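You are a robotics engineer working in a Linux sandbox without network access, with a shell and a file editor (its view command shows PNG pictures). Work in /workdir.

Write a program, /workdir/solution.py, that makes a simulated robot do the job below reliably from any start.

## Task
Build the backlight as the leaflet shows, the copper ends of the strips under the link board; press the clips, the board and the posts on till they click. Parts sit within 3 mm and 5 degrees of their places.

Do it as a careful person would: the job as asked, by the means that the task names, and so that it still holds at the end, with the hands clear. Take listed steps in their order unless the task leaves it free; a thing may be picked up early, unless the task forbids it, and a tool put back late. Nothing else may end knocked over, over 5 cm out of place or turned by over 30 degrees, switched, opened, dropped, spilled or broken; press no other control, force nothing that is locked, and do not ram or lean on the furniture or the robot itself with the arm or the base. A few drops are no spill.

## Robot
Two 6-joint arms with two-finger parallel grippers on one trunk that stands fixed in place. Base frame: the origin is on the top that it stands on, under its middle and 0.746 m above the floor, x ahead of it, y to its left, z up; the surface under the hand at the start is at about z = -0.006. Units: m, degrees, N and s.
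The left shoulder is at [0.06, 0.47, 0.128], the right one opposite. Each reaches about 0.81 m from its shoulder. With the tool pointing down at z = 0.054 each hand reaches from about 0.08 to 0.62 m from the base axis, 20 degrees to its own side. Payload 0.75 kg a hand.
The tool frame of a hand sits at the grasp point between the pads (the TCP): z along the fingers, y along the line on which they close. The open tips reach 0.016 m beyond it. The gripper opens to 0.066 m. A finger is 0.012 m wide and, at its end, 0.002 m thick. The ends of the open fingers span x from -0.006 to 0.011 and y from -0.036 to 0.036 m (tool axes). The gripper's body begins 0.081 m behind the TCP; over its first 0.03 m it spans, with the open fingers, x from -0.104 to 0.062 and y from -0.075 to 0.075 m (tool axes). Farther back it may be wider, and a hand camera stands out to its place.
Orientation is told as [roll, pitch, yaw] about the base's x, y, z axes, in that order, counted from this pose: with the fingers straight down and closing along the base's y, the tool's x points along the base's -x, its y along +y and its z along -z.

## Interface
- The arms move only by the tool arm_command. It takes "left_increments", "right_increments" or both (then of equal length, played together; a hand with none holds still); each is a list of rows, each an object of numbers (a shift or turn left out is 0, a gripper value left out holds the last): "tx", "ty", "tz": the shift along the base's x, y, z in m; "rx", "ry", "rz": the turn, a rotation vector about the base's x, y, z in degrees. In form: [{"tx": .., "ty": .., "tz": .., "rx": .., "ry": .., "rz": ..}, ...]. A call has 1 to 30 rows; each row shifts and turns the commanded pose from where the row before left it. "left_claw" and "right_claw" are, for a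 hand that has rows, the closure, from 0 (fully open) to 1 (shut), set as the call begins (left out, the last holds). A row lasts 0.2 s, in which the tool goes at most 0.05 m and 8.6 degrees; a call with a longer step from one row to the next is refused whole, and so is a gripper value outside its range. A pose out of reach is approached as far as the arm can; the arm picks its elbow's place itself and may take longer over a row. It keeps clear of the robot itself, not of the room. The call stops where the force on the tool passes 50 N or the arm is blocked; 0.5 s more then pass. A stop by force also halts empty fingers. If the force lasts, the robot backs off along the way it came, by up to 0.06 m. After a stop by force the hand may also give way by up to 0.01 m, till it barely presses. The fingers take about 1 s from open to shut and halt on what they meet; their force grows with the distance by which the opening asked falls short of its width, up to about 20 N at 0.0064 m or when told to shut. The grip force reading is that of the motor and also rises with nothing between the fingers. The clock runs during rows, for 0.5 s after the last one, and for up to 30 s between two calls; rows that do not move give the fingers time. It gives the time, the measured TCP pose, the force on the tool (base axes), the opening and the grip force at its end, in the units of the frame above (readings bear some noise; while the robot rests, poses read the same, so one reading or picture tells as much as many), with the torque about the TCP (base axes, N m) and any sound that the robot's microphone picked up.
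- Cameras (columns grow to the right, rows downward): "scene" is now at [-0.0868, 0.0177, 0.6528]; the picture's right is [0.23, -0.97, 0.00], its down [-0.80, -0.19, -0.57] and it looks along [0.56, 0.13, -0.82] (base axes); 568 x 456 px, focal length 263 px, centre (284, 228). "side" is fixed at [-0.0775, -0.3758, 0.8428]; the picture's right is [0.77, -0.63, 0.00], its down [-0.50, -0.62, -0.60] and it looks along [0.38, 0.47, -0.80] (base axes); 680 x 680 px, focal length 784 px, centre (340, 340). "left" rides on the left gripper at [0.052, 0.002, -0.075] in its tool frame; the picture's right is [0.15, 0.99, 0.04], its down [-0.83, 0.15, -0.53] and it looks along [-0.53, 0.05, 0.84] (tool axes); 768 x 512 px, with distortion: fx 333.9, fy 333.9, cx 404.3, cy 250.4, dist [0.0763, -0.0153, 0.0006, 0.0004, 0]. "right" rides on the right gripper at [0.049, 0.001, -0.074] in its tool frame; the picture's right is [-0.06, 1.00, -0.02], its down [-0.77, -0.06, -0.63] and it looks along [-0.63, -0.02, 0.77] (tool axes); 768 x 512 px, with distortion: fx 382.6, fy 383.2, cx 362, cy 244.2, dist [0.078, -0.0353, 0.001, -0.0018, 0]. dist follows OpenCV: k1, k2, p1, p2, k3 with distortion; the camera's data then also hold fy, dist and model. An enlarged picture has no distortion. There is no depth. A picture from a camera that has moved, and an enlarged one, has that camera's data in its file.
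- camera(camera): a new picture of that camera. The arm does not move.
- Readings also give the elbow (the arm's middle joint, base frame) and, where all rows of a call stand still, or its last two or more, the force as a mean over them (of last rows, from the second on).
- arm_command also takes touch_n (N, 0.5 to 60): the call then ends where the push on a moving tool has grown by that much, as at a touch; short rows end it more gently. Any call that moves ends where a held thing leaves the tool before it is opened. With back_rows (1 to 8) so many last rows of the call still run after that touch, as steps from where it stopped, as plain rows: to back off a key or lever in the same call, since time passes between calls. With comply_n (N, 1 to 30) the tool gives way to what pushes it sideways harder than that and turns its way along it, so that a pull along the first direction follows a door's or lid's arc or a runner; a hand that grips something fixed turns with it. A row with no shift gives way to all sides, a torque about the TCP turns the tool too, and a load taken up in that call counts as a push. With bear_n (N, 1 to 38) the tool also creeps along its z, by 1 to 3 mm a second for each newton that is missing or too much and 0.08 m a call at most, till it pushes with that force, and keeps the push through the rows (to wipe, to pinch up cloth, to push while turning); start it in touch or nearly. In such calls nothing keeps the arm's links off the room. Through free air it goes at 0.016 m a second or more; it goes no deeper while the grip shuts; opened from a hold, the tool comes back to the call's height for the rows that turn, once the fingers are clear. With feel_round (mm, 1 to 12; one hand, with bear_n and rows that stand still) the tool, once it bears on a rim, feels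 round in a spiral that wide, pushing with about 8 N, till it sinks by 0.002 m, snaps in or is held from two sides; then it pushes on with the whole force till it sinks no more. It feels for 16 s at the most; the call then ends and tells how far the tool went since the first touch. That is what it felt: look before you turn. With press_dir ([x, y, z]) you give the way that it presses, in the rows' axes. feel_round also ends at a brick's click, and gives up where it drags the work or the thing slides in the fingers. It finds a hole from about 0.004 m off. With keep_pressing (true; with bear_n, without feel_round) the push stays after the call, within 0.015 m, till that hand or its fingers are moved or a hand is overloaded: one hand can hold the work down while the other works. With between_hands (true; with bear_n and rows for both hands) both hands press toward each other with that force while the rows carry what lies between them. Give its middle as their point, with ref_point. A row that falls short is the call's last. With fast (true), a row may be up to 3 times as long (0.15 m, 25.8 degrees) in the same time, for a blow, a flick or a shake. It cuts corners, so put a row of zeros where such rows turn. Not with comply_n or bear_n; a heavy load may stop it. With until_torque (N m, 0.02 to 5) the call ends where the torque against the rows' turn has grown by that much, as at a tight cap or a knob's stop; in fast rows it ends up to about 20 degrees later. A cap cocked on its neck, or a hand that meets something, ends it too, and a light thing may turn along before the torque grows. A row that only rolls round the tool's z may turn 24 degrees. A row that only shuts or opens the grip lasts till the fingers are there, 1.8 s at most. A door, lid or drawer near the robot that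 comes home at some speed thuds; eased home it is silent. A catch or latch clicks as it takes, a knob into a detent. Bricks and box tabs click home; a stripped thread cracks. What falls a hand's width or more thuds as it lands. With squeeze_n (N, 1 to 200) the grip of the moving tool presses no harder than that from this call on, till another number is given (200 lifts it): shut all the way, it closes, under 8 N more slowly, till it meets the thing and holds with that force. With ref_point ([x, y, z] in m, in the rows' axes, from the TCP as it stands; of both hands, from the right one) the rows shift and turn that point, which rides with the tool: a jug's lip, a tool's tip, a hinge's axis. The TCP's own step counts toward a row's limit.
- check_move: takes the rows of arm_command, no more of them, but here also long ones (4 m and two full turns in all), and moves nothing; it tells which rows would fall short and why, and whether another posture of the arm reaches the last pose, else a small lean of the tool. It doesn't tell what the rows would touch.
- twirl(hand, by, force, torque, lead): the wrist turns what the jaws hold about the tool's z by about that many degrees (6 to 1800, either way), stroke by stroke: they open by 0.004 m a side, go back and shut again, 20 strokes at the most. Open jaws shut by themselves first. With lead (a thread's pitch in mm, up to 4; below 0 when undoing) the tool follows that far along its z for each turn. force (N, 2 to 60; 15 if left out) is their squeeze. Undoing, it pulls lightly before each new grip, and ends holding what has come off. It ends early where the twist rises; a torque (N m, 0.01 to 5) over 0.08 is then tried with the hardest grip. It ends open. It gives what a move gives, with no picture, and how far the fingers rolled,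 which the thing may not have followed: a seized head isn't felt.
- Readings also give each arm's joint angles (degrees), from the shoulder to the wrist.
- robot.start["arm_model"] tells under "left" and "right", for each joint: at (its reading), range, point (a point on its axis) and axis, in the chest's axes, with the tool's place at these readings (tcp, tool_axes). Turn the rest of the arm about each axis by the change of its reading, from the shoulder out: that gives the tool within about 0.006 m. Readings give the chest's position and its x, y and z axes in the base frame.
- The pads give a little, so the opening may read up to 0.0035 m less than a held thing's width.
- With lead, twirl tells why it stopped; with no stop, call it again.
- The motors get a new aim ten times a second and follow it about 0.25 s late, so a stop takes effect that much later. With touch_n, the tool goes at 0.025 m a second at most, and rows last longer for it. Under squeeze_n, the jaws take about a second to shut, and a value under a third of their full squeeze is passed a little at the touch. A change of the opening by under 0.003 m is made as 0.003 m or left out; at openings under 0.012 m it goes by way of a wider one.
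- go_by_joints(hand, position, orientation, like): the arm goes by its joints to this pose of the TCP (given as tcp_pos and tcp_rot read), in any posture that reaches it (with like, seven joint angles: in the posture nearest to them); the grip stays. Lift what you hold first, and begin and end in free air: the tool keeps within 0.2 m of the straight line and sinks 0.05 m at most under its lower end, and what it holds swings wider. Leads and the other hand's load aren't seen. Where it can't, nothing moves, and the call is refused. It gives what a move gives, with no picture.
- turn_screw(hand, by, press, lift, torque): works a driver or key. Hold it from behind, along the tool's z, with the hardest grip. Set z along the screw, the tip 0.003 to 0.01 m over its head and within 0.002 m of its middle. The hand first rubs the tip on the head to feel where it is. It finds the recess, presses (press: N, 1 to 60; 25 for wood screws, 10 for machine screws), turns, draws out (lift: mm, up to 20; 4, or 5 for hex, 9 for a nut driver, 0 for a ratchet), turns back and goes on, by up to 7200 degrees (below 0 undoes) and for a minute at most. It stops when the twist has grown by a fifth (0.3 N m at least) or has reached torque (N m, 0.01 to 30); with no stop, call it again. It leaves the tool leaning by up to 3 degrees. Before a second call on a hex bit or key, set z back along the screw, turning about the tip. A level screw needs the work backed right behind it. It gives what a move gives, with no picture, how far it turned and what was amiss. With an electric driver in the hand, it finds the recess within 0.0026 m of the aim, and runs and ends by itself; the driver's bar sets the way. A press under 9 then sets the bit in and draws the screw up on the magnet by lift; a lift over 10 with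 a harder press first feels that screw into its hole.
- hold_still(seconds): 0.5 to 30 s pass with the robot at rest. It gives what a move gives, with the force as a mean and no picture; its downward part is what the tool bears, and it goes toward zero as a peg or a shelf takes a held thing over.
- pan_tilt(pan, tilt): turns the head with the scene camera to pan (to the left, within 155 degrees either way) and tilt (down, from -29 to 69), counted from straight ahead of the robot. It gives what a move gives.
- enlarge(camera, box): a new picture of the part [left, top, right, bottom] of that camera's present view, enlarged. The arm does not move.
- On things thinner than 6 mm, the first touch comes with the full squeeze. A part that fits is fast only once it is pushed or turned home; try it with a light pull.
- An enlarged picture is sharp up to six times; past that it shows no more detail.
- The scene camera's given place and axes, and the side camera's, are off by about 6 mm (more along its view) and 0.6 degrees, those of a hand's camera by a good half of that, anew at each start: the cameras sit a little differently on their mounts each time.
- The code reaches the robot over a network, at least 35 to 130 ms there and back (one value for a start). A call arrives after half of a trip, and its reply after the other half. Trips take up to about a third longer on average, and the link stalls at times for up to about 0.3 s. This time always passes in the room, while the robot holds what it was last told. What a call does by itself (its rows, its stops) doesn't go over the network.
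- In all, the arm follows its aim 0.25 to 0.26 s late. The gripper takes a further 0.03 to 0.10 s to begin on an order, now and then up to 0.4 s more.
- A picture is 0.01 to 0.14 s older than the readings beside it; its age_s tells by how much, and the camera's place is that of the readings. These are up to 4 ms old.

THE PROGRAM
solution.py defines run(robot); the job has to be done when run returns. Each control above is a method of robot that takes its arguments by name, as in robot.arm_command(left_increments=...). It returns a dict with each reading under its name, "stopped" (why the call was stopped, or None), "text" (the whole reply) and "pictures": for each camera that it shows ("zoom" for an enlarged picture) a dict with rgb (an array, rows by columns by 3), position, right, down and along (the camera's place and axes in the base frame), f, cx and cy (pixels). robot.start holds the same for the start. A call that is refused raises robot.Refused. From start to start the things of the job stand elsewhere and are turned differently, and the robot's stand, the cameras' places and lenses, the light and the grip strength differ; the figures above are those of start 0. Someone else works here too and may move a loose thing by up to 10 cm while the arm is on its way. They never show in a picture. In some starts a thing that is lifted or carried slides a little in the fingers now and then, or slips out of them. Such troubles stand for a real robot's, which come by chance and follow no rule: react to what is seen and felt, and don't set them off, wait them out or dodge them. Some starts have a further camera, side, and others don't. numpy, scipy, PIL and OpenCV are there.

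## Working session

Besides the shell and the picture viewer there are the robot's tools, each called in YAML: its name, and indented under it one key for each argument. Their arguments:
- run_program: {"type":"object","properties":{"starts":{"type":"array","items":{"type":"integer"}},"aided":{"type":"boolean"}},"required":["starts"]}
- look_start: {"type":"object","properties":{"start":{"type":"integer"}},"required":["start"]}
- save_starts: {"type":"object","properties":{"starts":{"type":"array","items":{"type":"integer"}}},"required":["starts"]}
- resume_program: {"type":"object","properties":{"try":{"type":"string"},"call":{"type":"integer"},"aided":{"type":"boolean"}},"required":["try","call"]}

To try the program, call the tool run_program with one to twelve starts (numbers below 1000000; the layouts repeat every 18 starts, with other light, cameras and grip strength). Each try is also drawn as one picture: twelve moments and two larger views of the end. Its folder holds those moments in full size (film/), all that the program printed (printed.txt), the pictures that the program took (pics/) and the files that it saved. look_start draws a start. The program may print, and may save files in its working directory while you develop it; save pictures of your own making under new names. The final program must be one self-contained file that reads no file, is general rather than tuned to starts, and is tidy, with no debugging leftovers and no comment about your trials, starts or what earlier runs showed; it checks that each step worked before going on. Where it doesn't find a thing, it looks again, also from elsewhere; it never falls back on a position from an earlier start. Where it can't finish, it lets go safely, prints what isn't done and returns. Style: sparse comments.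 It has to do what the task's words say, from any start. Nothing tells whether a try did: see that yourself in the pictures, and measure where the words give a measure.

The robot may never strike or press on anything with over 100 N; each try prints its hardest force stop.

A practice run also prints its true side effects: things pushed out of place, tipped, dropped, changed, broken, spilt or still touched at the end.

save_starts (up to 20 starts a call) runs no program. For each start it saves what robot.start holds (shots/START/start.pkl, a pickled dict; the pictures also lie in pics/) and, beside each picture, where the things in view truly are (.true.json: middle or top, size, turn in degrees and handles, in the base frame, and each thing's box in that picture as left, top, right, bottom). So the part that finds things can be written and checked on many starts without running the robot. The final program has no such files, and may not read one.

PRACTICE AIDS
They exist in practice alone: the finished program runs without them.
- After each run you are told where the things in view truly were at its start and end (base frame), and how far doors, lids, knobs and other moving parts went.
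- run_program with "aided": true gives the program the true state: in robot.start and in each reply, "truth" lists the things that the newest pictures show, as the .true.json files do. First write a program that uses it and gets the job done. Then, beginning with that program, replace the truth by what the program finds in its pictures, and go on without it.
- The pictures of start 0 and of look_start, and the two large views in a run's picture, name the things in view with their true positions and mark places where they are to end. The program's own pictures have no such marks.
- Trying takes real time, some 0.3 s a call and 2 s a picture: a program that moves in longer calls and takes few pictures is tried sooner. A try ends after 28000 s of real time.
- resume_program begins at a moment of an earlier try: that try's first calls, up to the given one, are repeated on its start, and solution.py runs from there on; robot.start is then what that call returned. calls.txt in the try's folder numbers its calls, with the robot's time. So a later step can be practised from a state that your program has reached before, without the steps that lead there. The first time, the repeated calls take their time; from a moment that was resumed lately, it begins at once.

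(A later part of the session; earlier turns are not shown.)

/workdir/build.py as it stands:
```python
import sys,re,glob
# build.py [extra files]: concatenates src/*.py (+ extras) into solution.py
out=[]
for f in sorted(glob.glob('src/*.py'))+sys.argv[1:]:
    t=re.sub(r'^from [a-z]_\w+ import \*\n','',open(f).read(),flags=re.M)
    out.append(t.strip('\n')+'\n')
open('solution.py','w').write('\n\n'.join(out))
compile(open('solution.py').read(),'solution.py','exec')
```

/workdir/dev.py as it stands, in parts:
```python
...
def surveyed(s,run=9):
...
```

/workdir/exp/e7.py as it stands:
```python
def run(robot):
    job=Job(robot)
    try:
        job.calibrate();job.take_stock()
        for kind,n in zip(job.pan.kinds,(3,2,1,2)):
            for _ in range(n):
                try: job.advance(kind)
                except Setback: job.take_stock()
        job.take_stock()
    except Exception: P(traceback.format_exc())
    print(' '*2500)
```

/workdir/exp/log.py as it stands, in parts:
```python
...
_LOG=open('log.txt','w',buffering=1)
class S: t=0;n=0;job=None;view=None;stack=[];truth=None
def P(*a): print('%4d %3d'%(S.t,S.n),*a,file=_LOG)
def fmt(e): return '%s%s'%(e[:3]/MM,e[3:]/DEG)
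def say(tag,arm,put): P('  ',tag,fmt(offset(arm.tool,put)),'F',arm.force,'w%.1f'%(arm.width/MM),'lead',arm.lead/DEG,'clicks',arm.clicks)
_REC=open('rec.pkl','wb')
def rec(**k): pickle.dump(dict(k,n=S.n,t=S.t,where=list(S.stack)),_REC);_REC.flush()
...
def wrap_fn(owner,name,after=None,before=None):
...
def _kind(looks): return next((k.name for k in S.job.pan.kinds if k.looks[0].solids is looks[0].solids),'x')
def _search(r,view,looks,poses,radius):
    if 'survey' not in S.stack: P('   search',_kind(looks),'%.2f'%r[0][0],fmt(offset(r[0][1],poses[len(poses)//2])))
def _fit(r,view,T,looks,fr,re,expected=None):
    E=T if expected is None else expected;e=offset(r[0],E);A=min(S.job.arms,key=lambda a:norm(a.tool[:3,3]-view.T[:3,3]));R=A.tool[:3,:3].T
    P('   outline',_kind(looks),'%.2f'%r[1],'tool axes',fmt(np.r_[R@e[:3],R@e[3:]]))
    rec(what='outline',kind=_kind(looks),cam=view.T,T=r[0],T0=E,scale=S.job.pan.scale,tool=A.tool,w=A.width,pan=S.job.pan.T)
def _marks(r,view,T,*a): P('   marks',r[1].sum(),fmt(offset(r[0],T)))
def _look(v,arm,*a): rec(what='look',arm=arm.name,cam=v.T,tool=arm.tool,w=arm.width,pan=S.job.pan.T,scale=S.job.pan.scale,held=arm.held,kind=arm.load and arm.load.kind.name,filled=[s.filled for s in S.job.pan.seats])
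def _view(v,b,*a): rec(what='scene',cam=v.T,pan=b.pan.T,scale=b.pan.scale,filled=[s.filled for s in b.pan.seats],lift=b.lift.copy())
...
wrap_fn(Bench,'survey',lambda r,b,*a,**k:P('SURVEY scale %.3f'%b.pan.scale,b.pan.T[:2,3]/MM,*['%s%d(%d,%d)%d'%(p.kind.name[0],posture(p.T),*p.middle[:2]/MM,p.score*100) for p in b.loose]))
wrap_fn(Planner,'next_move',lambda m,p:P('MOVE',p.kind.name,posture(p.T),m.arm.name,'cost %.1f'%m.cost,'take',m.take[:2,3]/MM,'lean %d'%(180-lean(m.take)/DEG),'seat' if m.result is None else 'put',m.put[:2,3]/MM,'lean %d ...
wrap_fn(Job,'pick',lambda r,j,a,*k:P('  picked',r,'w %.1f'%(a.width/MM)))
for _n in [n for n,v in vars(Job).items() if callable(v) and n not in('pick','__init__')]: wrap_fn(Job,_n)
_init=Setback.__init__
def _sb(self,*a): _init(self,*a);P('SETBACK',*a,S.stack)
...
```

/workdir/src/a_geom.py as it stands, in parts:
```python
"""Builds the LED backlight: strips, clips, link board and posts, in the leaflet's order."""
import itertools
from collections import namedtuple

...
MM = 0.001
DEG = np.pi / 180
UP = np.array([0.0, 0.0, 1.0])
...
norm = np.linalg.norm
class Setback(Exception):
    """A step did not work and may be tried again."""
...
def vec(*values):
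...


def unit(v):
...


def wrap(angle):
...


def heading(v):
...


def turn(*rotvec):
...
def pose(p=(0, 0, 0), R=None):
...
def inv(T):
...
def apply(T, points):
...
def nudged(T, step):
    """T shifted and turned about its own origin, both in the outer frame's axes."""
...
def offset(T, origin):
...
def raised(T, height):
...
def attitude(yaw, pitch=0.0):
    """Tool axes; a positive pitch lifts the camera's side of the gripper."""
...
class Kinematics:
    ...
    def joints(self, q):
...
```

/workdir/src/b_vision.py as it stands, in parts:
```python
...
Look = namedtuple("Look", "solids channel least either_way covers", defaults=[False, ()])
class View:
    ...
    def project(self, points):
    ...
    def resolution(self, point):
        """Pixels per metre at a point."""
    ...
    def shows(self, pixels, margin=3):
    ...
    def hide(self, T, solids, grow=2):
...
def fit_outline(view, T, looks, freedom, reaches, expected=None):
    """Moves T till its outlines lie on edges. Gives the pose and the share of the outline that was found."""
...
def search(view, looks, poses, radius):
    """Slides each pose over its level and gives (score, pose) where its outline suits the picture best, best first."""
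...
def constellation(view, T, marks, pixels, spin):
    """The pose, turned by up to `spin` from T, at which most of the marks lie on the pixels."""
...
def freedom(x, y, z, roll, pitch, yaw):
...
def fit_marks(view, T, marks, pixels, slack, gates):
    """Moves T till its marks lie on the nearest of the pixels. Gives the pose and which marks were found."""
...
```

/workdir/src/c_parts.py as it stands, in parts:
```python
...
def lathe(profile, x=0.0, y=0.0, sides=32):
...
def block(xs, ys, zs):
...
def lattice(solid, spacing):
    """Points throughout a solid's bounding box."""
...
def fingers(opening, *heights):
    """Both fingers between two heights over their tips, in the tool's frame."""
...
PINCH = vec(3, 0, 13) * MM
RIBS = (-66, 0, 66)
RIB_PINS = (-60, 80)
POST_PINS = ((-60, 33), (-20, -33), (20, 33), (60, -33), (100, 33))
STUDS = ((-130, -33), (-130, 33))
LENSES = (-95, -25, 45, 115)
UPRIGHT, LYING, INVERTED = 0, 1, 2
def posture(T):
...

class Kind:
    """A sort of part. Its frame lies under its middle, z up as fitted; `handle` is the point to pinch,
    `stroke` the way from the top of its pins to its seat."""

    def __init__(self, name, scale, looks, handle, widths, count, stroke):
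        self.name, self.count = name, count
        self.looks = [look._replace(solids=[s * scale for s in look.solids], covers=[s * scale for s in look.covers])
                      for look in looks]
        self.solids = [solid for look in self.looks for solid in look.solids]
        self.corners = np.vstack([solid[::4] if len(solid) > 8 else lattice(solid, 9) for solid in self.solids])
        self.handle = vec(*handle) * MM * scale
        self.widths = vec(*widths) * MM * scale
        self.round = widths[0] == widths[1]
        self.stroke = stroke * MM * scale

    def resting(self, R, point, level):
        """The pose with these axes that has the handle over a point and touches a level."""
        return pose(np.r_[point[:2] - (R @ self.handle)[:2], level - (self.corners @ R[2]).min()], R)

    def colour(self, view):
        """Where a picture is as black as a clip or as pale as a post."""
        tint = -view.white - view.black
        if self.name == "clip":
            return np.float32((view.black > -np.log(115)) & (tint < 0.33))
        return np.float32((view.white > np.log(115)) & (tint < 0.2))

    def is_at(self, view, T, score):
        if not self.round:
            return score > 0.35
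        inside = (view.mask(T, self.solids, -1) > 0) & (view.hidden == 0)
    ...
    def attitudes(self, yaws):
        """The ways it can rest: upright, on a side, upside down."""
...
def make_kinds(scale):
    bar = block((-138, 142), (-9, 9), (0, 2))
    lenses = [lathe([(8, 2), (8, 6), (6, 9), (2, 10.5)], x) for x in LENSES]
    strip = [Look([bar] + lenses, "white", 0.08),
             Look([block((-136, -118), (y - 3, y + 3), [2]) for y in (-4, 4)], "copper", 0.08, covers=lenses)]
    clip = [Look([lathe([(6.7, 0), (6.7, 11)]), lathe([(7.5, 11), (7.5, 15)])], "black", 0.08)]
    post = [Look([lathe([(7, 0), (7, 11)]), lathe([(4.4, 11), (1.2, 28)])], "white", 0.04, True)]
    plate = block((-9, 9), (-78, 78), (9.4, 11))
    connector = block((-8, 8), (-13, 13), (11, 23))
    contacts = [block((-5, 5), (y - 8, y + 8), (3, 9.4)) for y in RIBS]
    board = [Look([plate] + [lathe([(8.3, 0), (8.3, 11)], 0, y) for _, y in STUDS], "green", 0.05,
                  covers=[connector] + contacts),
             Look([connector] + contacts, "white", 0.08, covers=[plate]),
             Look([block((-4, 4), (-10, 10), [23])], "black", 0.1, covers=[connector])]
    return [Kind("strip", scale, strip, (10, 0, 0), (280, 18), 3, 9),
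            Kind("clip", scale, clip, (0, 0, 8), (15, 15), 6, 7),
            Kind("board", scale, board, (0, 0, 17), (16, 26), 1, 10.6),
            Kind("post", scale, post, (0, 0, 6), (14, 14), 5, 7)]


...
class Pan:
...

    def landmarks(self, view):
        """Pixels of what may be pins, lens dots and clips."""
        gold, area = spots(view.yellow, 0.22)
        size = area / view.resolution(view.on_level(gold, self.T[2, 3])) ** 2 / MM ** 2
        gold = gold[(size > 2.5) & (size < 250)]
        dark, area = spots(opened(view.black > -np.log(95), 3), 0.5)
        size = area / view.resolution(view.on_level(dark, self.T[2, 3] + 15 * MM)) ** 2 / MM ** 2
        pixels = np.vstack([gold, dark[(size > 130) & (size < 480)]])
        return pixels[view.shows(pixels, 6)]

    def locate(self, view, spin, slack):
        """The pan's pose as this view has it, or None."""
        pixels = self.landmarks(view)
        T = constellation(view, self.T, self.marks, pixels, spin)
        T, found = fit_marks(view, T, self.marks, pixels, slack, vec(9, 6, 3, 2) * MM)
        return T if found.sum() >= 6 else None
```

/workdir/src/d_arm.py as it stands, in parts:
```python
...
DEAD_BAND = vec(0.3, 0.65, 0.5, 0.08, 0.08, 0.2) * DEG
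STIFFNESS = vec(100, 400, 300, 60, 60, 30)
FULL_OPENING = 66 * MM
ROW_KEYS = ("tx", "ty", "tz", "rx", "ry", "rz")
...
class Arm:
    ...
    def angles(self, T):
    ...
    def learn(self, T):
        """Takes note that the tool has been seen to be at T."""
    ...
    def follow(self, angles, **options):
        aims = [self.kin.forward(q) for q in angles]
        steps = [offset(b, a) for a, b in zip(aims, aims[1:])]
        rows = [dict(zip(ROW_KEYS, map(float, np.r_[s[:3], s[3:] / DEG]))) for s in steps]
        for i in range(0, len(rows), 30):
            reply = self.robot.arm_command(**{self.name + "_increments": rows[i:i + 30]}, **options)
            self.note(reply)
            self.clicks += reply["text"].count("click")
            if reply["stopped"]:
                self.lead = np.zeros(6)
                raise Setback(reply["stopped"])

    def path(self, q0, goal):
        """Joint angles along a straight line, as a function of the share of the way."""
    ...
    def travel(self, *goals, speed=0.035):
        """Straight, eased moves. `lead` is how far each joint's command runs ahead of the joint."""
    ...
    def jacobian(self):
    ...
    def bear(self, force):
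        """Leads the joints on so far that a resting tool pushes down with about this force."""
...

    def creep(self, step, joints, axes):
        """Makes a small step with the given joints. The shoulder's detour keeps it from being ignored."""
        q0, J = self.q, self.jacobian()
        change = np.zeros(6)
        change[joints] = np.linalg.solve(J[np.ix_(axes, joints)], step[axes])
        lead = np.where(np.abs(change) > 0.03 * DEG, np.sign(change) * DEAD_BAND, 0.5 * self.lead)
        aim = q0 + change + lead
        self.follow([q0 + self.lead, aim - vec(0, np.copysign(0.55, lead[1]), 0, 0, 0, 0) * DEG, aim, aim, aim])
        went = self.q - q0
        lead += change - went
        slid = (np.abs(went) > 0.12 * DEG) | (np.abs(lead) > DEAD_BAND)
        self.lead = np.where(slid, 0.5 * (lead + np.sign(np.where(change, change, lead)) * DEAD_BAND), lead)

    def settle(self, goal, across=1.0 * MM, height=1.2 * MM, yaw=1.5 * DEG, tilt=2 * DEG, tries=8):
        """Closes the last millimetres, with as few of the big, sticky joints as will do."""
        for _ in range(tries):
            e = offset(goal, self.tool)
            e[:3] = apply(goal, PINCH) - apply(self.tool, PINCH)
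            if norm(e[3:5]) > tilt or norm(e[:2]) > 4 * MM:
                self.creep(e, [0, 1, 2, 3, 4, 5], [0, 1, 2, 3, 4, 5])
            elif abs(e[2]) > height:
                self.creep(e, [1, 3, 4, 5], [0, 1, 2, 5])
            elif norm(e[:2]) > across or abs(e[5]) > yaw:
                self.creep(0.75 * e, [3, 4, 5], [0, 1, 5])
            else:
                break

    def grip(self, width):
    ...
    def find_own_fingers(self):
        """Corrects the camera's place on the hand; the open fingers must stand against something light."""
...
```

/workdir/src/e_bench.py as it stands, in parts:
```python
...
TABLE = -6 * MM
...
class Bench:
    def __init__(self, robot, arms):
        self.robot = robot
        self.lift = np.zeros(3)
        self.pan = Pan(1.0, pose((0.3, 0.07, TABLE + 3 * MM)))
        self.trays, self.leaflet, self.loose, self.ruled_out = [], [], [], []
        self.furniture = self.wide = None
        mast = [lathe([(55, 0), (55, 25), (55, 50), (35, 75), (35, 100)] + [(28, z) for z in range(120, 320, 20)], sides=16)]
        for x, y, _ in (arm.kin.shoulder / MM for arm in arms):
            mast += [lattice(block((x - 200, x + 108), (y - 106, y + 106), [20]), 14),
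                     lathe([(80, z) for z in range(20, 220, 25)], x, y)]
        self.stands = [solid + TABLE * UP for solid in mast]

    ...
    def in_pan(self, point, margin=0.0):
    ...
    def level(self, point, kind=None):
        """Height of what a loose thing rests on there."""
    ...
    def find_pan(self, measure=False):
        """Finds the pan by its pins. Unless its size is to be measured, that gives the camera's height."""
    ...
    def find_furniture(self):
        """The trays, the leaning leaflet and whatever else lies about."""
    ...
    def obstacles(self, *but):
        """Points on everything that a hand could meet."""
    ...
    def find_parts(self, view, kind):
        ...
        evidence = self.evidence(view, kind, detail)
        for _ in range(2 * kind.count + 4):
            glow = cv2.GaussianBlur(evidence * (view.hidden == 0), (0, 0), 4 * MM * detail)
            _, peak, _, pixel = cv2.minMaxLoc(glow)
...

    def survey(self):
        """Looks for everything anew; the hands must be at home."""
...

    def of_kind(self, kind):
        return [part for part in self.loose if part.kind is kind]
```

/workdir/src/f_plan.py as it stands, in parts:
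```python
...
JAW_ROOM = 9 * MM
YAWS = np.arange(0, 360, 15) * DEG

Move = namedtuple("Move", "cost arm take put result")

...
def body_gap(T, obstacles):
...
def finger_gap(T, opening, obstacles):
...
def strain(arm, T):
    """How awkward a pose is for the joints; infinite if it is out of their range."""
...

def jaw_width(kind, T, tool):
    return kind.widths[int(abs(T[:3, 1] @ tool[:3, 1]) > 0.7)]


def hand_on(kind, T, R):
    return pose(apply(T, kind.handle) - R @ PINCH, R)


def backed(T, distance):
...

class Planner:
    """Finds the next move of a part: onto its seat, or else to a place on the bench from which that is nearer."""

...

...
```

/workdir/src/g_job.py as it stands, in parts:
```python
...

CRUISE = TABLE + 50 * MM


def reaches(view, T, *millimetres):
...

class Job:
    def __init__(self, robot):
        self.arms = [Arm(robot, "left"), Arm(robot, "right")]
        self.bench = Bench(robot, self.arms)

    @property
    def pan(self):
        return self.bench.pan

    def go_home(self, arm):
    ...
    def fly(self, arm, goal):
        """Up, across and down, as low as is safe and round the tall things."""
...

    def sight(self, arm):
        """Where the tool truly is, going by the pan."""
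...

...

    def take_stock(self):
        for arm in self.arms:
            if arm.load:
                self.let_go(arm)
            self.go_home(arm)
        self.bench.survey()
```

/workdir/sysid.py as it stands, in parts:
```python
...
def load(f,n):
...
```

```bash
cd /workdir && cp -r src src_v1 && python3 - <<'EOF'
def sub(f,old,new,upto=None):
    s=open(f).read();i=s.index(old);j=i+len(old) if upto is None else (len(s) if upto=='' else s.index(upto,i))
    open(f,'w').write(s[:i]+new+s[j:])
open('ed.py','w').write('''def sub(f,old,new,upto=None):
    import glob
    f=f if '/' in f or '.' in f else glob.glob('/workdir/src/%s_*.py'%f)[0]
    s=open(f).read();assert s.count(old)==1,(s.count(old),old);i=s.index(old);j=i+len(old) if upto is None else (len(s) if upto=='' else s.index(upto,i+1))
    open(f,'w').write(s[:i]+new+s[j:])
''')
from ed import sub
sub('a','import itertools\n','import heapq\nimport itertools\n')
sub('c','class Kind:','''class Kind:
    """A sort of part. Its frame lies under its middle, z up as fitted. It is pinched at `handle`, along its y;
    `stroke` is the way from the top of its pins to its seat."""

    def __init__(self, name, scale, looks, handle, width, stroke):
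        self.name, self.round = name, name in ("clip", "post")
        self.looks = [look._replace(solids=[s * scale for s in look.solids], covers=[s * scale for s in look.covers])
                      for look in looks]
        self.solids = [solid for look in self.looks for solid in look.solids]
        self.corners = np.vstack([solid[::4] if len(solid) > 8 else lattice(solid, 9) for solid in self.solids])
        self.handle, self.width, self.stroke = (size * MM * scale for size in (vec(*handle), width, stroke))

    def resting(self, R, point, level):
        """The pose with these axes that has the handle over a point and touches a level."""
        return pose(np.r_[point[:2] - (R @ self.handle)[:2], level - (self.corners @ R[2]).min()], R)

    def spun(self, T, angle):
        """T turned about the vertical through the handle."""
        middle = apply(T, self.handle)
        return pose(middle, turn(0, 0, angle)) @ pose(-middle) @ T

''','    def colour')
sub('c','''"copper", 0.08, covers=lenses)]''','''"copper", 0.08, covers=lenses),
             Look([lathe([(2.2, 2)], x) for x in RIB_PINS], "black", 0.1, covers=lenses),
             Look([lathe([(2, 10.5)], x) for x in LENSES], "yellow", 0.1)]''')
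sub('c','    return [Kind("strip"','''    return [Kind("strip", scale, strip, (10, 0, 0), 18, 9), Kind("clip", scale, clip, (0, 0, 8), 15, 7),
            Kind("board", scale, board, (0, 0, 17), 26, 10.6), Kind("post", scale, post, (0, 0, 6), 14, 7)]


def pin(x, y, foot, top):
    return lathe([(1.7, foot), (1.7, top - 1.15), (1.2, top)], x, y, 16)


class Seat:
    """Where a part belongs in the pan, the pins that it covers, and the marks that show before and after."""

    def __init__(self, kind, scale, place, pins, before, after=()):
        self.kind, self.T, self.filled = kind, pose(vec(*place) * MM * scale), False
        self.pins = [solid * scale for solid in pins]
        self.before, self.after = (np.reshape(marks, (-1, 3)) * MM * scale for marks in (before, after))


class Pan:
    """Its frame lies on the middle of its floor, with the link end at -x."""

    def __init__(self, scale, T):
        self.scale, self.T = scale, T
        self.floor = 6 * MM * scale
        self.shell = block((-170, 170), (-105, 105), (-6, 20)) * scale
        self.kinds = strip, clip, board, post = make_kinds(scale)
        studs = [solid for x, y in STUDS for solid in (lathe([(4.5, 0), (4.5, 7.6)], x, y), pin(x, y, 7.6, 18.2))]
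        self.seats = (
            [Seat(strip, scale, (0, y, 6), [], (), [(x, y, 16.5) for x in LENSES]) for y in RIBS]
            + [Seat(clip, scale, (x, y, 8), [pin(x, y, 6, 15)], (x, y, 11), (x, y, 16)) for x in RIB_PINS for y in RIBS]
            + [Seat(board, scale, (-130, 0, 7.6), studs, [(x, y, 5.5) for x, y in STUDS])]
            + [Seat(post, scale, (x, y, 0), [pin(x, y, 0, 7)], (x, y, 3.5)) for x, y in POST_PINS])

    def open_seats(self, kind):
        return [seat for seat in self.seats if seat.kind is kind and not seat.filled]

    @property
    def marks(self):
        return np.vstack([seat.after if seat.filled else seat.before for seat in self.seats])

    def pins(self, *seats):
        """The look of these seats' pins, as far as they stand out of the strips."""
        strips = [seat.T[1, 3] for seat in self.seats[:3] if seat.filled]
        return Look([np.maximum(solid, (-1, -1, seat.T[2, 3] * (solid[0, 1] in strips)))
                     for seat in seats for solid in seat.pins], "yellow", 0.1)

    @property
    def looks(self):
        fitted = [seat.kind.looks[-1]._replace(solids=[apply(seat.T, solid) for solid in seat.kind.looks[-1].solids])
                  for seat in self.seats if seat.filled and len(seat.after)]
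        return [self.pins(*(seat for seat in self.seats if not seat.filled))] + fitted

''','    def landmarks')
sub('c','    def locate','''    def locate(self, view, spin, slack):
        """The pan's pose as this view has it, or None."""
        pixels = self.landmarks(view)
        T = constellation(view, self.T, self.marks, pixels, spin)
        T, found = fit_marks(view, T, self.marks, pixels, slack, vec(9, 6, 3, 2) * MM)
        return fit_outline(view, T, self.looks, slack, (3, 3, 2, 2))[0] if found.sum() >= 6 else None

    def confirm(self, view, expected, slack):
        """The pan's pose from a close view that shows only a few marks."""
        T, found = fit_marks(view, expected, self.marks, self.landmarks(view), slack, vec(9, 6, 3, 2) * MM)
        if found.sum() < max(2, 0.55 * view.shows(view.project(apply(T, self.marks)), 12).sum()):
            raise Setback("the pan is not where it was")
        return fit_outline(view, T, self.looks, slack, (4, 3, 2, 2), expected)[0]
''','')

sub('d','STIFFNESS = vec(100, 400, 300, 60, 60, 30)','STIFFNESS = vec(100, 250, 250, 50, 100, 30)')
sub('d','''            self.clicks += reply["text"].count("click")''','''            self.clicks += sum(str(reply.get("heard")).count(sound) for sound in ("snap", "click"))''')
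sub('d','    def creep(','''    def creep(self, step, joints, axes, free=True):
        """Makes a small step with the given joints. The shoulder's detour keeps it from being ignored."""
        q0, J = self.q, self.jacobian()
        change = np.zeros(6)
        change[joints] = np.linalg.solve(J[np.ix_(axes, joints)], step[axes])
        lead = np.where(np.abs(change) > 0.03 * DEG, np.sign(change) * DEAD_BAND, 0.5 * self.lead)
        aim = q0 + change + lead
        self.follow([q0 + self.lead, aim - np.copysign(DETOUR, lead), aim, aim, aim])
        went = self.q - q0
        lead += change - went
        slid = free & ((np.abs(went) > 0.12 * DEG) | (np.abs(lead) > DEAD_BAND))
        self.lead = np.where(slid, 0.5 * (lead + np.sign(np.where(change, change, lead)) * DEAD_BAND), lead)

    def sink(self, goal):
        """A step down that something may block. The shoulder's arc crosses the upright through the goal early on."""
        step, arc = self.way_to(goal), self.jacobian()[:3, 1]
        step[2] = max(step[2], -5 * MM)
        step[:2] += arc[:2] / arc[2] * min(step[2] + 2 * MM, 0)
        self.creep(step, [1, 3, 4, 5], [0, 1, 2, 5], free=False)

    def stir(self, radius):
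        """Circles once with the wrist, while the arm goes on pushing as it does."""
        aim, J = self.q + self.lead, self.jacobian()[np.ix_([0, 1, 5], [3, 4, 5])]
        circle = [aim + np.r_[0, 0, 0, np.linalg.solve(J, radius * vec(np.cos(a), np.sin(a), 0))] - DETOUR * (i % 2)
                  for i, a in enumerate(np.linspace(0, 2 * np.pi, 18))]
        self.follow([aim] + circle + [aim, aim])
        self.lead = aim - self.q

    def way_to(self, goal):
        return offset(goal @ pose(PINCH), self.tool @ pose(PINCH))

    def settle(self, goal, across=1.0 * MM, height=1.2 * MM, yaw=1.5 * DEG, tilt=2 * DEG, tries=8):
        """Closes the last millimetres, with as few of the big, sticky joints as will do."""
        for _ in range(tries):
            e = self.way_to(goal)
''','            if norm(e[3:5]) > tilt')
sub('d','FULL_OPENING = 66','DETOUR = vec(0, 0.55, 0, 0, 0, 0) * DEG\nFULL_OPENING = 66')

sub('e','''        self.robot = robot
''','''        self.robot, self.arms = robot, arms
''')
sub('e','TABLE + 3 * MM)))','TABLE + 6 * MM)))')
sub('e','self.ruled_out','self.misses')
sub('e','range(2 * kind.count + 4)','range(16 if kind.round else 8)')
sub('e','    def survey(','''    def blank_out(self, view, parts):
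        """Hides what is fitted or held, and these parts."""
        known = [(self.pan.T @ seat.T, seat.kind) for seat in self.pan.seats if seat.filled]
        known += [(arm.tool @ arm.held, arm.load.kind) for arm in self.arms if arm.load]
        for T, kind in known + [(part.T, part.kind) for part in parts]:
            view.hide(T, kind.solids, round(1.5 * MM * view.resolution(T[:3, 3])))

    def doubt(self, part):
        """How often a hand has reached for something there in vain."""
        return sum(norm(apply(tool, PINCH) - part.middle) < 12 * MM for tool in self.misses)

    def survey(self):
        """Looks for everything anew; the hands must be at home."""
        self.find_pan()
        self.find_furniture()
        strip, clip, board, post = self.pan.kinds
        kinds = [kind for kind in (strip, board, clip, post) if self.pan.open_seats(kind)]
        seen = []
        for y in (-0.235, 0.07, 0.4):
            view = self.view(vec(0.32, y, 0), (0.25, 0.235))
            self.blank_out(view, [])
            seen += [part for kind in kinds for part in self.find_parts(view, kind)]
        self.loose = [arm.load for arm in self.arms if arm.load]
        for part in sorted(seen, key=lambda p: p.kind.round - p.score + 0.2 * (self.doubt(p) + self.in_pan(p.middle))):
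            taken = any(norm(apply(other.T, other.kind.corners) - part.middle, axis=1).min() < 8.5 * MM
                        or norm(other.middle - part.middle) < 10 * MM for other in self.loose)
            wanted = len(self.of_kind(part.kind)) < len(self.pan.open_seats(part.kind))
            if wanted and not taken and self.doubt(part) < 3:
                self.loose.append(part)

''','    def of_kind')

sub('f','Move = namedtuple("Move", "cost arm take put result")','''REGRIP_COST = 6

Step = namedtuple("Step", "action arm tool T seat", defaults=[None])''')
sub('f','def jaw_width','','def hand_on')
sub('f','class Planner:','''def pitch_in_hand(held):
    """The hand's pitch at which a part held like this is upright."""
    return np.arctan2(held[0, 2], -held[2, 2])


class Planner:
    """Finds a part's way onto a seat; it may be set down in between, to stand it up or for the other hand."""

    def __init__(self, bench, part):
        self.bench, self.part, self.kind = bench, part, part.kind
        self.seats = bench.pan.open_seats(part.kind)
        self.obstacles = bench.obstacles(part, *self.seats)
        self.ground_plan = cKDTree(self.obstacles[:, :2])
        shared = self.places(bench.arms, 10)
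        self.spots = {arm: shared + self.places([arm], 3) for arm in bench.arms}

    def places(self, arms, count):
        """Free spots that these arms can reach, the roomiest and handiest first."""
        spots = lattice(block((90, 500), (-450, 450), [0]), 15)
        room = self.ground_plan.query(spots[:, :2])[0] / MM
        reach = np.max([norm((spots - arm.kin.shoulder)[:, :2], axis=1) for arm in arms], 0) / MM
        cost = np.maximum(60 - room, 0) + np.maximum(reach - 510, 0) + 0.1 * np.abs(reach - 380)
        chosen = []
        for i in np.argsort(cost):
            free = len(chosen) < count and room[i] > 20 and reach[i] < 620 and not self.bench.in_pan(spots[i])
            if free and all(norm(spots[i] - spot) > 28 * MM for _, spot in chosen):
                chosen.append((cost[i] / 10, spots[i]))
        return chosen

    def cost(self, arm, tool):
        cost = strain(arm, tool)
        if cost == np.inf:
            return cost
        cost = max(cost, strain(arm, backed(tool, 30 * MM)))
        near = self.obstacles[np.abs(self.obstacles - backed(tool, 0.1)[:3, 3]).max(1) < 0.17]
        body = body_gap(tool, near) / MM
        jaws = finger_gap(tool, self.kind.width + JAW_ROOM, near) / MM
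        return np.inf if body < 6 else cost + max(20 - body, 0) / 4 + max(5 - jaws, 0) + 2 * max(-jaws, 0)

    def takes(self, T):
        pitches = (0, 15, -15) if posture(T) == UPRIGHT else (0, 22, -22, 32, -32, 42, -42)
        if not self.kind.round:
            yaws = heading(T[:, 1]) + vec(-90, 90) * DEG
        else:
            yaws = heading(T[:, 2]) + YAWS[::12] if posture(T) == LYING else YAWS
        for yaw, pitch in itertools.product(yaws, pitches[:1] if self.kind.name == "strip" else pitches):
            tool = hand_on(self.kind, T, attitude(yaw, pitch * DEG))
            tried = sum(norm(offset(tool, miss) / freedom(15, 15, 15, 8, 8, 40)) < 1 for miss in self.bench.misses)
            for arm in self.bench.arms:
                yield self.cost(arm, tool) + 4 * tried, Step("take", arm, tool, T)

    def fits(self, arm, held):
        slant = abs(pitch_in_hand(held))
        spins = YAWS if self.kind.round else YAWS[::24 if self.kind.name == "strip" else 12]
        for seat, spin in itertools.product(self.seats, spins if slant < 25 * DEG else ()):
            T = self.bench.pan.T @ seat.T @ pose(R=turn(0, 0, spin))
            tool = T @ inv(held)
            outward = tool[:3, 0] @ (tool - self.bench.pan.T)[:3, 3]
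            yield self.cost(arm, tool) + 10 * slant + 1 + 8 * outward, Step("fit", arm, tool, T, seat)

    def puts(self, arm, held):
        """A part rights itself from a small lean, so the hand need not tip it all the way."""
        for rest, short in itertools.product((0, 90, -90), (0, 10, 20)):
            pitch = wrap(pitch_in_hand(held) + rest * DEG) / DEG
            if not 20 * (short > 0) <= abs(pitch) - short <= 52:
                continue
            for yaw, (price, spot) in itertools.product(YAWS[::1 + self.kind.round], self.spots[arm]):
                landing, T = (self.kind.resting(attitude(yaw, angle * DEG) @ held[:3, :3], spot,
                                                self.bench.level(spot, self.kind))
                              for angle in (pitch - np.sign(pitch) * short, pitch))
                cost = REGRIP_COST + price + short / 5 + self.cost(arm, landing @ inv(held))
                if cost < np.inf and self.ground_plan.query(apply(T, self.kind.corners)[:, :2])[0].min() > 10 * MM:
                    yield cost, Step("put", arm, landing @ inv(held), T)

    def outlook(self, step):
        """What tells the state after a step from other states, and how many regrips it needs at least."""
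        if step.action == "take":
            held = inv(step.tool) @ step.T
            pitch = round(pitch_in_hand(held) / DEG)
            return (step.arm.name, pitch, self.kind.name == "strip" and held[1, 1] > 0), (abs(pitch) + 25) // 50
        shape = step.T[:3, 2:] if self.kind.round else step.T[:3]
        return tuple(np.round(shape.ravel(), 2)), posture(step.T)

    def first_step(self):
        """The first step of the cheapest way, and that way's cost."""
        holding = [Step("take", arm, arm.tool, arm.tool @ arm.held) for arm in self.bench.arms if arm.load is self.part]
        queue, order, known = [(0, 0, 0, holding or [Step("put", None, None, self.part.T)])], itertools.count(1), set()
        while queue and len(known) < 250:
            _, _, spent, steps = heapq.heappop(queue)
            last = steps[-1]
            if last.action == "fit":
                return spent, steps[1]
            if self.outlook(last)[0] in known:
                continue
            known.add(self.outlook(last)[0])
            if last.action == "put":
                options = self.takes(last.T)
            else:
                held = inv(last.tool) @ last.T
                options = itertools.chain(self.fits(last.arm, held), self.puts(last.arm, held))
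            for cost, step in options:
                if cost < np.inf:
                    total = spent + cost + REGRIP_COST * self.outlook(step)[1]
                    heapq.heappush(queue, (total, next(order), spent + cost, steps + [step]))
        return np.inf, None
''','')
EOF
cat t7.py; python3 - <<'EOF'
import sys;sys.path.insert(0,'/workdir')
from dev import *
held=inv(pose(R=attitude(.3,.4)));print(pitch_in_hand(held))
EOF
```

```text
from dev import *
for s in map(int,sys.argv[1:]):
    B,arms,D=surveyed(s);o=[];t0=time.time()
    for k in B.pan.kinds:
        for p in B.of_kind(k):
            seat=B.pan.open_seats(k)[0];w=k.name[0]+str(posture(p.T))+':'
            for n in range(5):
                try: m=Planner(B,arms,p,seat).next_move()
                except Setback: w+='X';break
                w+='%s%d'%(m.arm.name[0].upper(),m.cost)
                if m.result is None: break
                p.T=m.result
            seat.filled=True;B.loose.remove(p);o.append(w)
    print(s,'%.0fs'%(time.time()-t0),*o)
0.4
```

```bash
cd /workdir && cat > t7.py <<'EOF'
from dev import *
for s in map(int,sys.argv[1:]):
    t0=time.time();B,arms,D=surveyed(s);o=['survey %.0fs'%(time.time()-t0)];t0=time.time()
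    for k in B.pan.kinds:
        for p in B.of_kind(k):
            w=k.name[0]+str(posture(p.T))+('!' if B.in_pan(p.middle) else '')+':'
            for n in range(9):
                c,m=Planner(B,p).first_step()
                if m is None: w+='X';break
                if m.action=='take': w+='%s%d'%(m.arm.name[0].upper(),c);m.arm.load=p;m.arm.held=inv(m.tool)@m.T
                else: m.arm.load=None
                p.T=m.T
                if m.action=='fit': m.seat.filled=True;break
            for a in arms: a.load=None
            B.loose.remove(p);o.append(w)
    print(s,'%.0fs'%(time.time()-t0),*o)
EOF
python3 - <<'EOF'
from ed import sub
sub('g','def spun(','','class Job')
sub('g','CRUISE = TABLE + 50 * MM','CRUISE = TABLE + 50 * MM\nPATIENCE = 8')
sub('g','''        self.bench = Bench(robot, self.arms)
''','''        self.bench = Bench(robot, self.arms)
        self.current = None
        self.last_seen = self.pan.T[:3, 3]
''')
sub('g','    def sight(','''    def take_stock(self):
        for arm in self.arms:
            self.go_home(arm)
        self.bench.survey()
        self.current = None

    def persist(self, step, *arguments):
        """Repeats a step, after a fresh look at the bench, till it works."""
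        for attempt in range(PATIENCE):
            try:
                if attempt:
                    self.take_stock()
                return step(*arguments)
            except Setback as setback:
                reason = setback
            for arm in self.arms:
                if arm.load and arm.width < arm.load.kind.width - 8 * MM:
                    arm.load, self.last_seen = None, arm.tool[:3, 3]
        raise reason

    # ------------------------------------------------------------ calibration

    def sight(self, arm, tolerance):
        """Where the tool truly is, going by the pan."""
        T = self.pan.locate(arm.look(), 12 * DEG, freedom(20, 20, 20, 4, 4, 4))
        tool = None if T is None else self.pan.T @ inv(T) @ arm.tool
        if tool is None or norm(offset(tool, arm.tool)[:3]) > tolerance:
            raise Setback("the pan is not where it was")
        return tool

    def overlook(self, arm, spot, yaw, pitch, height):
        """A pose from which the hand's camera has a spot in view, or None."""
        R = attitude(heading(spot - arm.kin.shoulder) + yaw * DEG, pitch * DEG)
        T = pose(spot + height * UP - 0.7 * height * (R @ arm.camera[:3, 2]) * vec(1, 1, 0), R)
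        back = unit((arm.kin.shoulder + vec(0.12, 0, 0) - spot) * vec(1, 1, 0))
        poses = (pose(T[:3, 3] + distance * back, R) for distance in np.arange(0, 0.3, 0.01))
        return next((T for T in poses if strain(arm, T) < 3 and body_gap(T, self.bench.furniture) > 35 * MM), None)

    def begin(self):
        for arm in self.arms:
            arm.travel(arm.home)
        self.bench.aim()
        self.bench.find_pan(measure=True)
        self.bench.find_furniture()

    def first_sight(self, arm):
        self.fly(arm, self.overlook(arm, self.pan.T[:3, 3], 0, 0, 0.13))
        arm.find_own_fingers()
        arm.errors, arm.sightings = 0 * arm.errors, []
        arm.learn(self.sight(arm, 50 * MM))

    def measure_size(self, arm):
        """With the fingertips on the pan's floor, the camera's height and so the pan's size are known."""
        self.first_sight(arm)
        poses = [self.pan.T @ pose((0, 0, 16 * MM), attitude(yaw)) @ pose((-PINCH[0], 0, 0)) for yaw in (0, np.pi)]
        touch = min(poses, key=lambda T: strain(arm, T) + abs(arm.angles(T)[5]))
        self.fly(arm, raised(touch, 35 * MM))
        arm.learn(self.sight(arm, 6 * MM))
        arm.travel(raised(touch, 12 * MM), speed=10 * MM)
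        arm.settle(raised(touch, 12 * MM), across=2 * MM, height=3 * MM)
        arm.travel(raised(touch, -5 * MM), speed=5 * MM)
        arm.bear(4)
        tool = self.sight(arm, 6 * MM)
        tips, camera = apply(tool, np.vstack(fingers(arm.width, 0)))[:, 2].min(), (tool @ arm.camera)[2, 3]
        ratio = (camera - tips) / (camera - self.pan.T[2, 3])
        if abs(ratio - 1) > 0.05:
            raise Setback("the fingers did not reach the pan's floor")
        self.bench.pan = Pan(self.pan.scale * ratio, self.pan.T)
        self.go_home(arm)
        self.bench.find_pan()

    def calibrate(self, arm):
        """Learns the arm's errors from views of the pan, which must stay put meanwhile."""
        before = self.pan.T
        self.first_sight(arm)
        for stance in ((0, 0, 0.07), (70, 30, 0.12), (70, -25, 0.12), (-70, 0, 0.13), (-70, 30, 0.12)):
            T = self.overlook(arm, before[:3, 3], *stance)
            if T is not None:
                self.fly(arm, T)
                with contextlib.suppress(Setback):
                    arm.learn(self.sight(arm, 12 * MM))
        self.go_home(arm)
        self.bench.find_pan()
        if len(arm.sightings) < 2 or norm(offset(self.pan.T, before)[:2]) > 2.5 * MM:
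            raise Setback("the pan has moved")

    # ------------------------------------------------------------ taking and setting down

    def hunt(self, kind):
        """Goes over the bench with the hands' cameras till a part of this kind shows."""
        bench = self.bench
        spots = lattice(block((170, 410), (-420, 540), [0]), 160)
        for spot in [self.last_seen * vec(1, 1, 0)] + sorted(spots, key=lambda spot: norm(spot - self.last_seen)):
            arm = self.arms[int(spot[1] < 0)]
            T = self.overlook(arm, spot, 0, 20, 0.11)
            if T is None:
                continue
            self.fly(arm, T)
            arm.grip(FULL_OPENING)
            view = arm.look()
            bench.blank_out(view, [part for part in bench.loose if part.kind is not kind])
            found = [part for part in bench.find_parts(view, kind) if bench.doubt(part) < 4]
            if found:
                bench.loose.append(max(found, key=lambda part: part.score))
                return
        raise Setback(f"no loose {kind.name} is to be found")

    def inspect(self, arm, part):
        """Finds a part exactly, from just above it."""
        kind = part.kind
        view = arm.look(part.middle + block((-40, 40), (-40, 40), [0]) if kind.round else None)
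        spins = np.arange(-3, 3.1, 1) if not kind.round else (-7, 0, 7) if posture(part.T) == LYING else (0,)
        score, T = search(view, kind.looks, [kind.spun(part.T, a * DEG) for a in spins], 14 * MM)[0]
        if kind.round and score < 0.65:
            level = self.bench.level(part.middle)
            score, T = search(view, kind.looks, [kind.resting(R, part.middle, level) for R in kind.attitudes(YAWS)], 20 * MM)[0]
        if not kind.is_at(view, T, score):
            raise Setback(f"the {kind.name} is not where it was seen")
        tilt = 0.3 if kind.round and posture(T) == UPRIGHT else 2
        part.T, _ = fit_outline(view, T, kind.looks, freedom(3, 3, 1, tilt, tilt, 5), reaches(view, T, 2.5, 1.5, 1, 0.6, 0.6))

    def take(self, part, step):
        arm, kind = step.arm, part.kind
        self.bench.misses.append(step.tool)
        arm.grip(kind.width + (JAW_ROOM if kind.round else 30 * MM))
        self.fly(arm, backed(step.tool, 32 * MM))
        self.inspect(arm, part)
        if part.T[:3, 2] @ step.T[:3, 2] < np.cos(25 * DEG):
            return
        axis = 2 if kind.round else 1
        spin = heading(part.T[:, axis]) - heading(step.T[:, axis]) if norm(step.T[:2, axis]) > 0.7 else 0
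        tool = hand_on(kind, part.T, turn(0, 0, spin) @ step.tool[:3, :3])
        if not kind.round:
            arm.grip(kind.width + JAW_ROOM)
        arm.travel(backed(tool, 13 * MM), speed=10 * MM)
        arm.settle(backed(tool, 13 * MM), across=1.5 * MM, height=3 * MM, tilt=1.5 * DEG)
        arm.settle(tool, across=1.2 * MM, height=1 * MM, yaw=1 * DEG, tilt=3 * DEG, tries=5)
        held = inv(tool) @ part.T
        held = nudged(held, offset(inv(arm.tool) @ part.T, held) * vec(1, 0, 1, 0, 1, 0))
        arm.grip(0)
        if not -5 * MM < arm.width - kind.width < 1 * MM:
            self.let_go(arm)
            raise Setback(f"the fingers did not get the {kind.name}")
        arm.load, arm.held = part, held
        self.bench.misses.pop()

    def let_go(self, arm):
        arm.grip(arm.width + JAW_ROOM + 2 * MM)
        arm.load, self.last_seen = None, arm.tool[:3, 3]
        arm.travel(raised(backed(arm.tool, 15 * MM), 15 * MM), speed=10 * MM)

    def put(self, part, step):
        arm = step.arm
        self.fly(arm, raised(step.tool, 10 * MM))
        arm.settle(raised(step.tool, 5 * MM), across=3 * MM, height=3 * MM, yaw=3 * DEG)
        for _ in range(3):
            if arm.way_to(step.tool)[2] < -0.5 * MM:
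                arm.sink(raised(step.tool, -1 * MM))
        self.let_go(arm)
        part.T = step.T

    # ------------------------------------------------------------ fitting

    def measure_hold(self, arm, view):
        """Finds how the part sits in the hand, and blanks it out. It slides and turns in the pads' plane."""
        kind, camera = arm.load.kind, view.T
        pads = pose(R=turn(np.pi / 2, 0, 0))
        view.T, expected = pads @ arm.camera, pads @ arm.held
        spins = np.arange(-2, 3) * (8 if kind.name != "strip" else 3) * DEG
        _, T = search(view, kind.looks, [kind.spun(expected, spin) for spin in spins], 6 * MM)[0]
        slack = freedom(1, 1, 0.5, 0.5, 0.5, 2)
        T, share = fit_outline(view, T, kind.looks, slack, reaches(view, T, 1.5, 1, 0.6, 0.6), expected)
        view.hide(T, kind.solids, 3)
        view.T = camera
        if share > 0.4:
            arm.held = inv(pads) @ T

    def aim(self, arm, step, pan):
        """Looks at the part and the pins from beside the seat; gives the pan's pose as this hand has it."""
        kind, place = step.seat.kind, inv(self.pan.T) @ step.T
        hover = raised(pan @ place @ inv(arm.held), kind.stroke + 7 * MM)
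        hover[:2, 3] -= 11 * MM * hover[:2, 0]
        arm.travel(hover, speed=15 * MM)
        arm.settle(hover, across=2 * MM, height=2 * MM, tilt=1 * DEG)
        view = arm.look((pan @ place)[:3, 3] + block((-30, 30), (-30, 30), (0, 30)) if kind.round else None)
        self.measure_hold(arm, view)
        if not kind.round:
            pan = self.pan.confirm(view, pan, freedom(2, 2, 0.7, 0.2, 0.2, 0.3))
        if step.seat.pins:
            pan, share = fit_outline(view, pan, [self.pan.pins(step.seat)], freedom(3, 3, 0.3, 0.01, 0.01, 0.01),
                                     reaches(view, pan @ place, 3, 2, 1, 0.6, 0.6))
            if share < 0.4:
                raise Setback("a pin is not where it was")
        return pan

    def engage(self, arm, seated, stroke):
        """Lowers the part over its pins, circling ever wider while it rests on them. Tells whether it went on."""
        for radius in vec(1, 2, 0) * MM:
            for _ in range(4):
                height = -arm.way_to(seated)[2]
                arm.sink(raised(seated, -1 * MM))
                if -arm.way_to(seated)[2] < 0.4 * stroke:
                    return True
                if height + arm.way_to(seated)[2] < 2 * MM:
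                    break
            if radius:
                arm.stir(radius)
        return False

    def press(self, arm, seated):
        """Pushes harder and harder; tells whether something clicked."""
        for force in range(8, 45, 5):
            if arm.clicks or arm.force[2] > 42 or arm.way_to(seated)[2] > 4 * MM:
                break
            arm.bear(force)
        return arm.clicks > 0

    def is_seated(self, view, seat, pan):
        kind, T = seat.kind, pan @ seat.T
        score, found = search(view, kind.looks, [T], 3 * MM)[0]
        found, share = fit_outline(view, found, kind.looks, freedom(2, 2, 1, 1, 1, 1), reaches(view, T, 2, 1, 0.6, 0.6), T)
        return share > 0.4 and norm(apply(found, kind.corners) - apply(T, kind.corners), axis=1).max() < 3 * MM

    def fit(self, part, step):
        arm, kind, seat = step.arm, part.kind, step.seat
        self.fly(arm, raised(step.tool, CRUISE - step.T[2, 3]))
        view = arm.look()
        self.measure_hold(arm, view)
        pan = self.pan.confirm(view, self.pan.T, freedom(4, 4, 2, 0.4, 0.4, 1))
        arm.clicks = 0
        for _ in range(3):
            pan = self.aim(arm, step, pan)
            seated = pan @ inv(self.pan.T) @ step.T @ inv(arm.held)
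            arm.settle(raised(seated, kind.stroke + 5 * MM), across=2 * MM, height=2.5 * MM, tilt=1.5 * DEG)
            arm.settle(raised(seated, kind.stroke + 2 * MM), across=0.6 * MM, yaw=(2 if kind.round else 0.2) * DEG)
            if self.engage(arm, seated, kind.stroke):
                break
            arm.travel(raised(arm.tool, 8 * MM), speed=10 * MM)
        else:
            raise Setback(f"the {kind.name} does not go onto its pins")
        arm.bear(3)
        clicked = kind.name == "strip" or self.press(arm, seated)
        arm.bear(0)
        self.let_go(arm)
        view = arm.look()
        there = self.is_seated(view, seat, self.pan.confirm(view, pan, freedom(2, 2, 1, 0.3, 0.3, 0.5)))
        if not clicked:
            raise Setback(f"the {kind.name} is not home")
        seat.filled = True
        self.bench.loose.remove(part)

    def choose(self, kind):
        """The part to go on with, and its next step."""
        if not self.bench.of_kind(kind):
            self.hunt(kind)
        parts = [arm.load for arm in self.arms if arm.load] or self.bench.of_kind(kind)
        best = np.inf, None, None
        for part in sorted(parts, key=lambda part: part is not self.current):
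            cost, step = Planner(self.bench, part).first_step()
            if cost < best[0]:
                best = cost, part, step
            if cost < (np.inf if part is self.current else 12 + REGRIP_COST * posture(part.T)):
                break
        if best[0] == np.inf:
            raise Setback(f"no hand can bring a {kind.name} to its seat")
        return best[1:]

    def add(self, kind):
        """Brings one more part of this kind onto a seat."""
        for _ in range(12):
            self.current, step = self.choose(kind)
            getattr(self, step.action)(self.current, step)
            if step.action == "fit":
                return
        raise Setback(f"a {kind.name} will not stand up")

    def build(self):
        self.begin()
        self.persist(self.measure_size, self.arms[0])
        for arm in self.arms:
            self.persist(self.calibrate, arm)
        self.persist(self.take_stock)
        for kind in self.pan.kinds:
            while self.pan.open_seats(kind):
                self.persist(self.add, kind)
        self.take_stock()
''','')
sub('a','import heapq\n','import contextlib\nimport heapq\n')
s=open('exp/log.py').read()
i=s.index("wrap_fn(Planner,'next_move'");j=s.index("_init=Setback")
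s=s[:i]+'''wrap_fn(Job,'choose',lambda r,j,k:P('STEP',k.name,posture(r[0].T),r[1].action,r[1].arm.name,r[1].tool[:2,3]/MM,'pitch %d'%(np.arcsin(r[1].tool[2,0])/DEG),'q',r[1].arm.angles(r[1].tool)//DEG,'seat %d'%j.pan.seats.index(r[1].seat) if r[1].seat else ''))
wrap_fn(Job,'take',lambda r,j,p,s:P('  took w%+.1f'%((s.arm.width-p.kind.width)/MM),s.arm.load is not None))
wrap_fn(Job,'fit',lambda r,j,p,s:P('FITTED',p.kind.name))
wrap_fn(Job,'is_seated',lambda r,*a:P('  seated',r))
wrap_fn(Job,'engage',lambda r,j,a,T,*k:say('engaged %s'%r,a,T),lambda j,a,T,*k:setattr(S,'seat',T))
for _n in('sink','stir','bear'): wrap_fn(Arm,_n,lambda r,a,x,_n=_n:'fit' in S.stack and say(_n+(' %d'%x if _n=='bear' else ''),a,S.seat))
for _n in [n for n,v in vars(Job).items() if callable(v) and v.__name__!='g' and n not in('__init__','persist','build')]: wrap_fn(Job,_n)
'''+s[j:]
s=s.replace("""'w%.1f'%(arm.width/MM),'lead',arm.lead/DEG,'clicks',arm.clicks)""","""'w%.1f'%(arm.width/MM))""")
s=s.replace("if 'survey' not in S.stack: P('   search'","if 'survey' not in S.stack and 'hunt' not in S.stack: P('   search'")
i=s.index("def _fit(");j=s.index("def _marks")
s=s[:i]+'''def _fit(r,view,T,looks,fr,re,expected=None):
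    E=T if expected is None else expected;e=offset(r[0],E);A=S.arm or S.job.arms[0];R=turn(-np.pi/2,0,0) if 'measure_hold' in S.stack else A.tool[:3,:3].T
    P('   outline',S.stack[-1],_kind(looks),'%.2f'%r[1],fmt(np.r_[R@e[:3],R@e[3:]]))
    rec(what='outline',kind=_kind(looks),cam=view.T,T=r[0],T0=E,scale=S.job.pan.scale,tool=A.tool,w=A.width,pan=S.job.pan.T,share=r[1])
'''+s[j:]
s=s.replace("def _look(v,arm,*a): ","def _look(v,arm,*a): S.arm=arm;").replace("class S: ","class S: arm=None;")
open('exp/log.py','w').write(s)
open('exp/e7.py','w').write('''def run(robot):
    job=Job(robot)
    try: job.build()
    except Exception: P(traceback.format_exc())
    print(''.join('x' if s.filled else '.' for s in job.pan.seats),' '*2500)
''')
EOF
python3 build.py exp/log.py exp/e7.py && (python3 t7.py 0 1 2 3 & python3 t7.py 5 6 7 8; wait)
```

```text
5 22s survey 3s s0:L0 s0:L1 s0:L1 c0:R0 c0:R0 c0:R0 c0:R5 c0:R7 c0:R9L1 b0:R8L0 p0:R0 p1:R10R0 p1:L10L0 p1:R24R1 p1:L15L0
6 35s survey 3s s0:L1 s0:L1 s0:L2 c0:R0 c0:R2 c0:R4 c0:R7L0 c0:L5 c1:L12L1 b0:R7L0 p1:R9R1 p1:R12R1 p0:R6 p1:R15L0 p1!:L39L0
7 30s survey 3s s0:L0 s0:L0 s0:L0 c0:R0 c0:R2 c0:R4 c0:L4 c0:R7 c0:R8L2 b1:R10L2 p1:R12R0 p0:R2 p1:R10L2 p1:R10L2 p1:R20L2
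8 29s survey 3s s0:L1 s0:L1 s0:L1 c0:R0 c0:R0 c0:R0 c0:R7L0 c0:R7L0 c0:R7L0 b0:R6L0 p1:R10R0 p1:R10R0 p1:L11L0 p1:R15L2 p1:X
0 26s survey 3s s0:L4 s0:L1 s0:L1 c0:R0 c0:R2 c0:R6 c0:R7L1 c0:R7L1 c0:R8L1 b0:R8L2 p1:R14R8R0 p0:R3 p0:R3 p0:R7L1 p0:R10L1
1 54s survey 4s s0:L1 s0:L1 s0:L0 c0:R0 c0:R0 c0:R0 c0:R7L0 c0:R8L0 c0:R8L0 b1:R16L9L0 p1:R14R0 p1:R11R0 p0:R3 p1:R17R10L1 p1:R30L2
2 36s survey 3s s0:L1 s0:L0 s0:L2 c0:R0 c0:R4 c0:L0 c0:R5 c0:R8L2 c0:R8L2 b1:R11L2 p0:R3 p1:R12L2 p1:R16R10L2 p0:R8L2 p1:R10L2
3 29s survey 3s s0:L1 s0:L1 s0:L1 c0:R0 c0:R1 c0:L3 c0:R7L0 c0:R7L0 c0:R7L0 b0:R6L0 p1:R10R0 p0:R1 p1:R12L1 p1:R10L2 p1:R10L2
```

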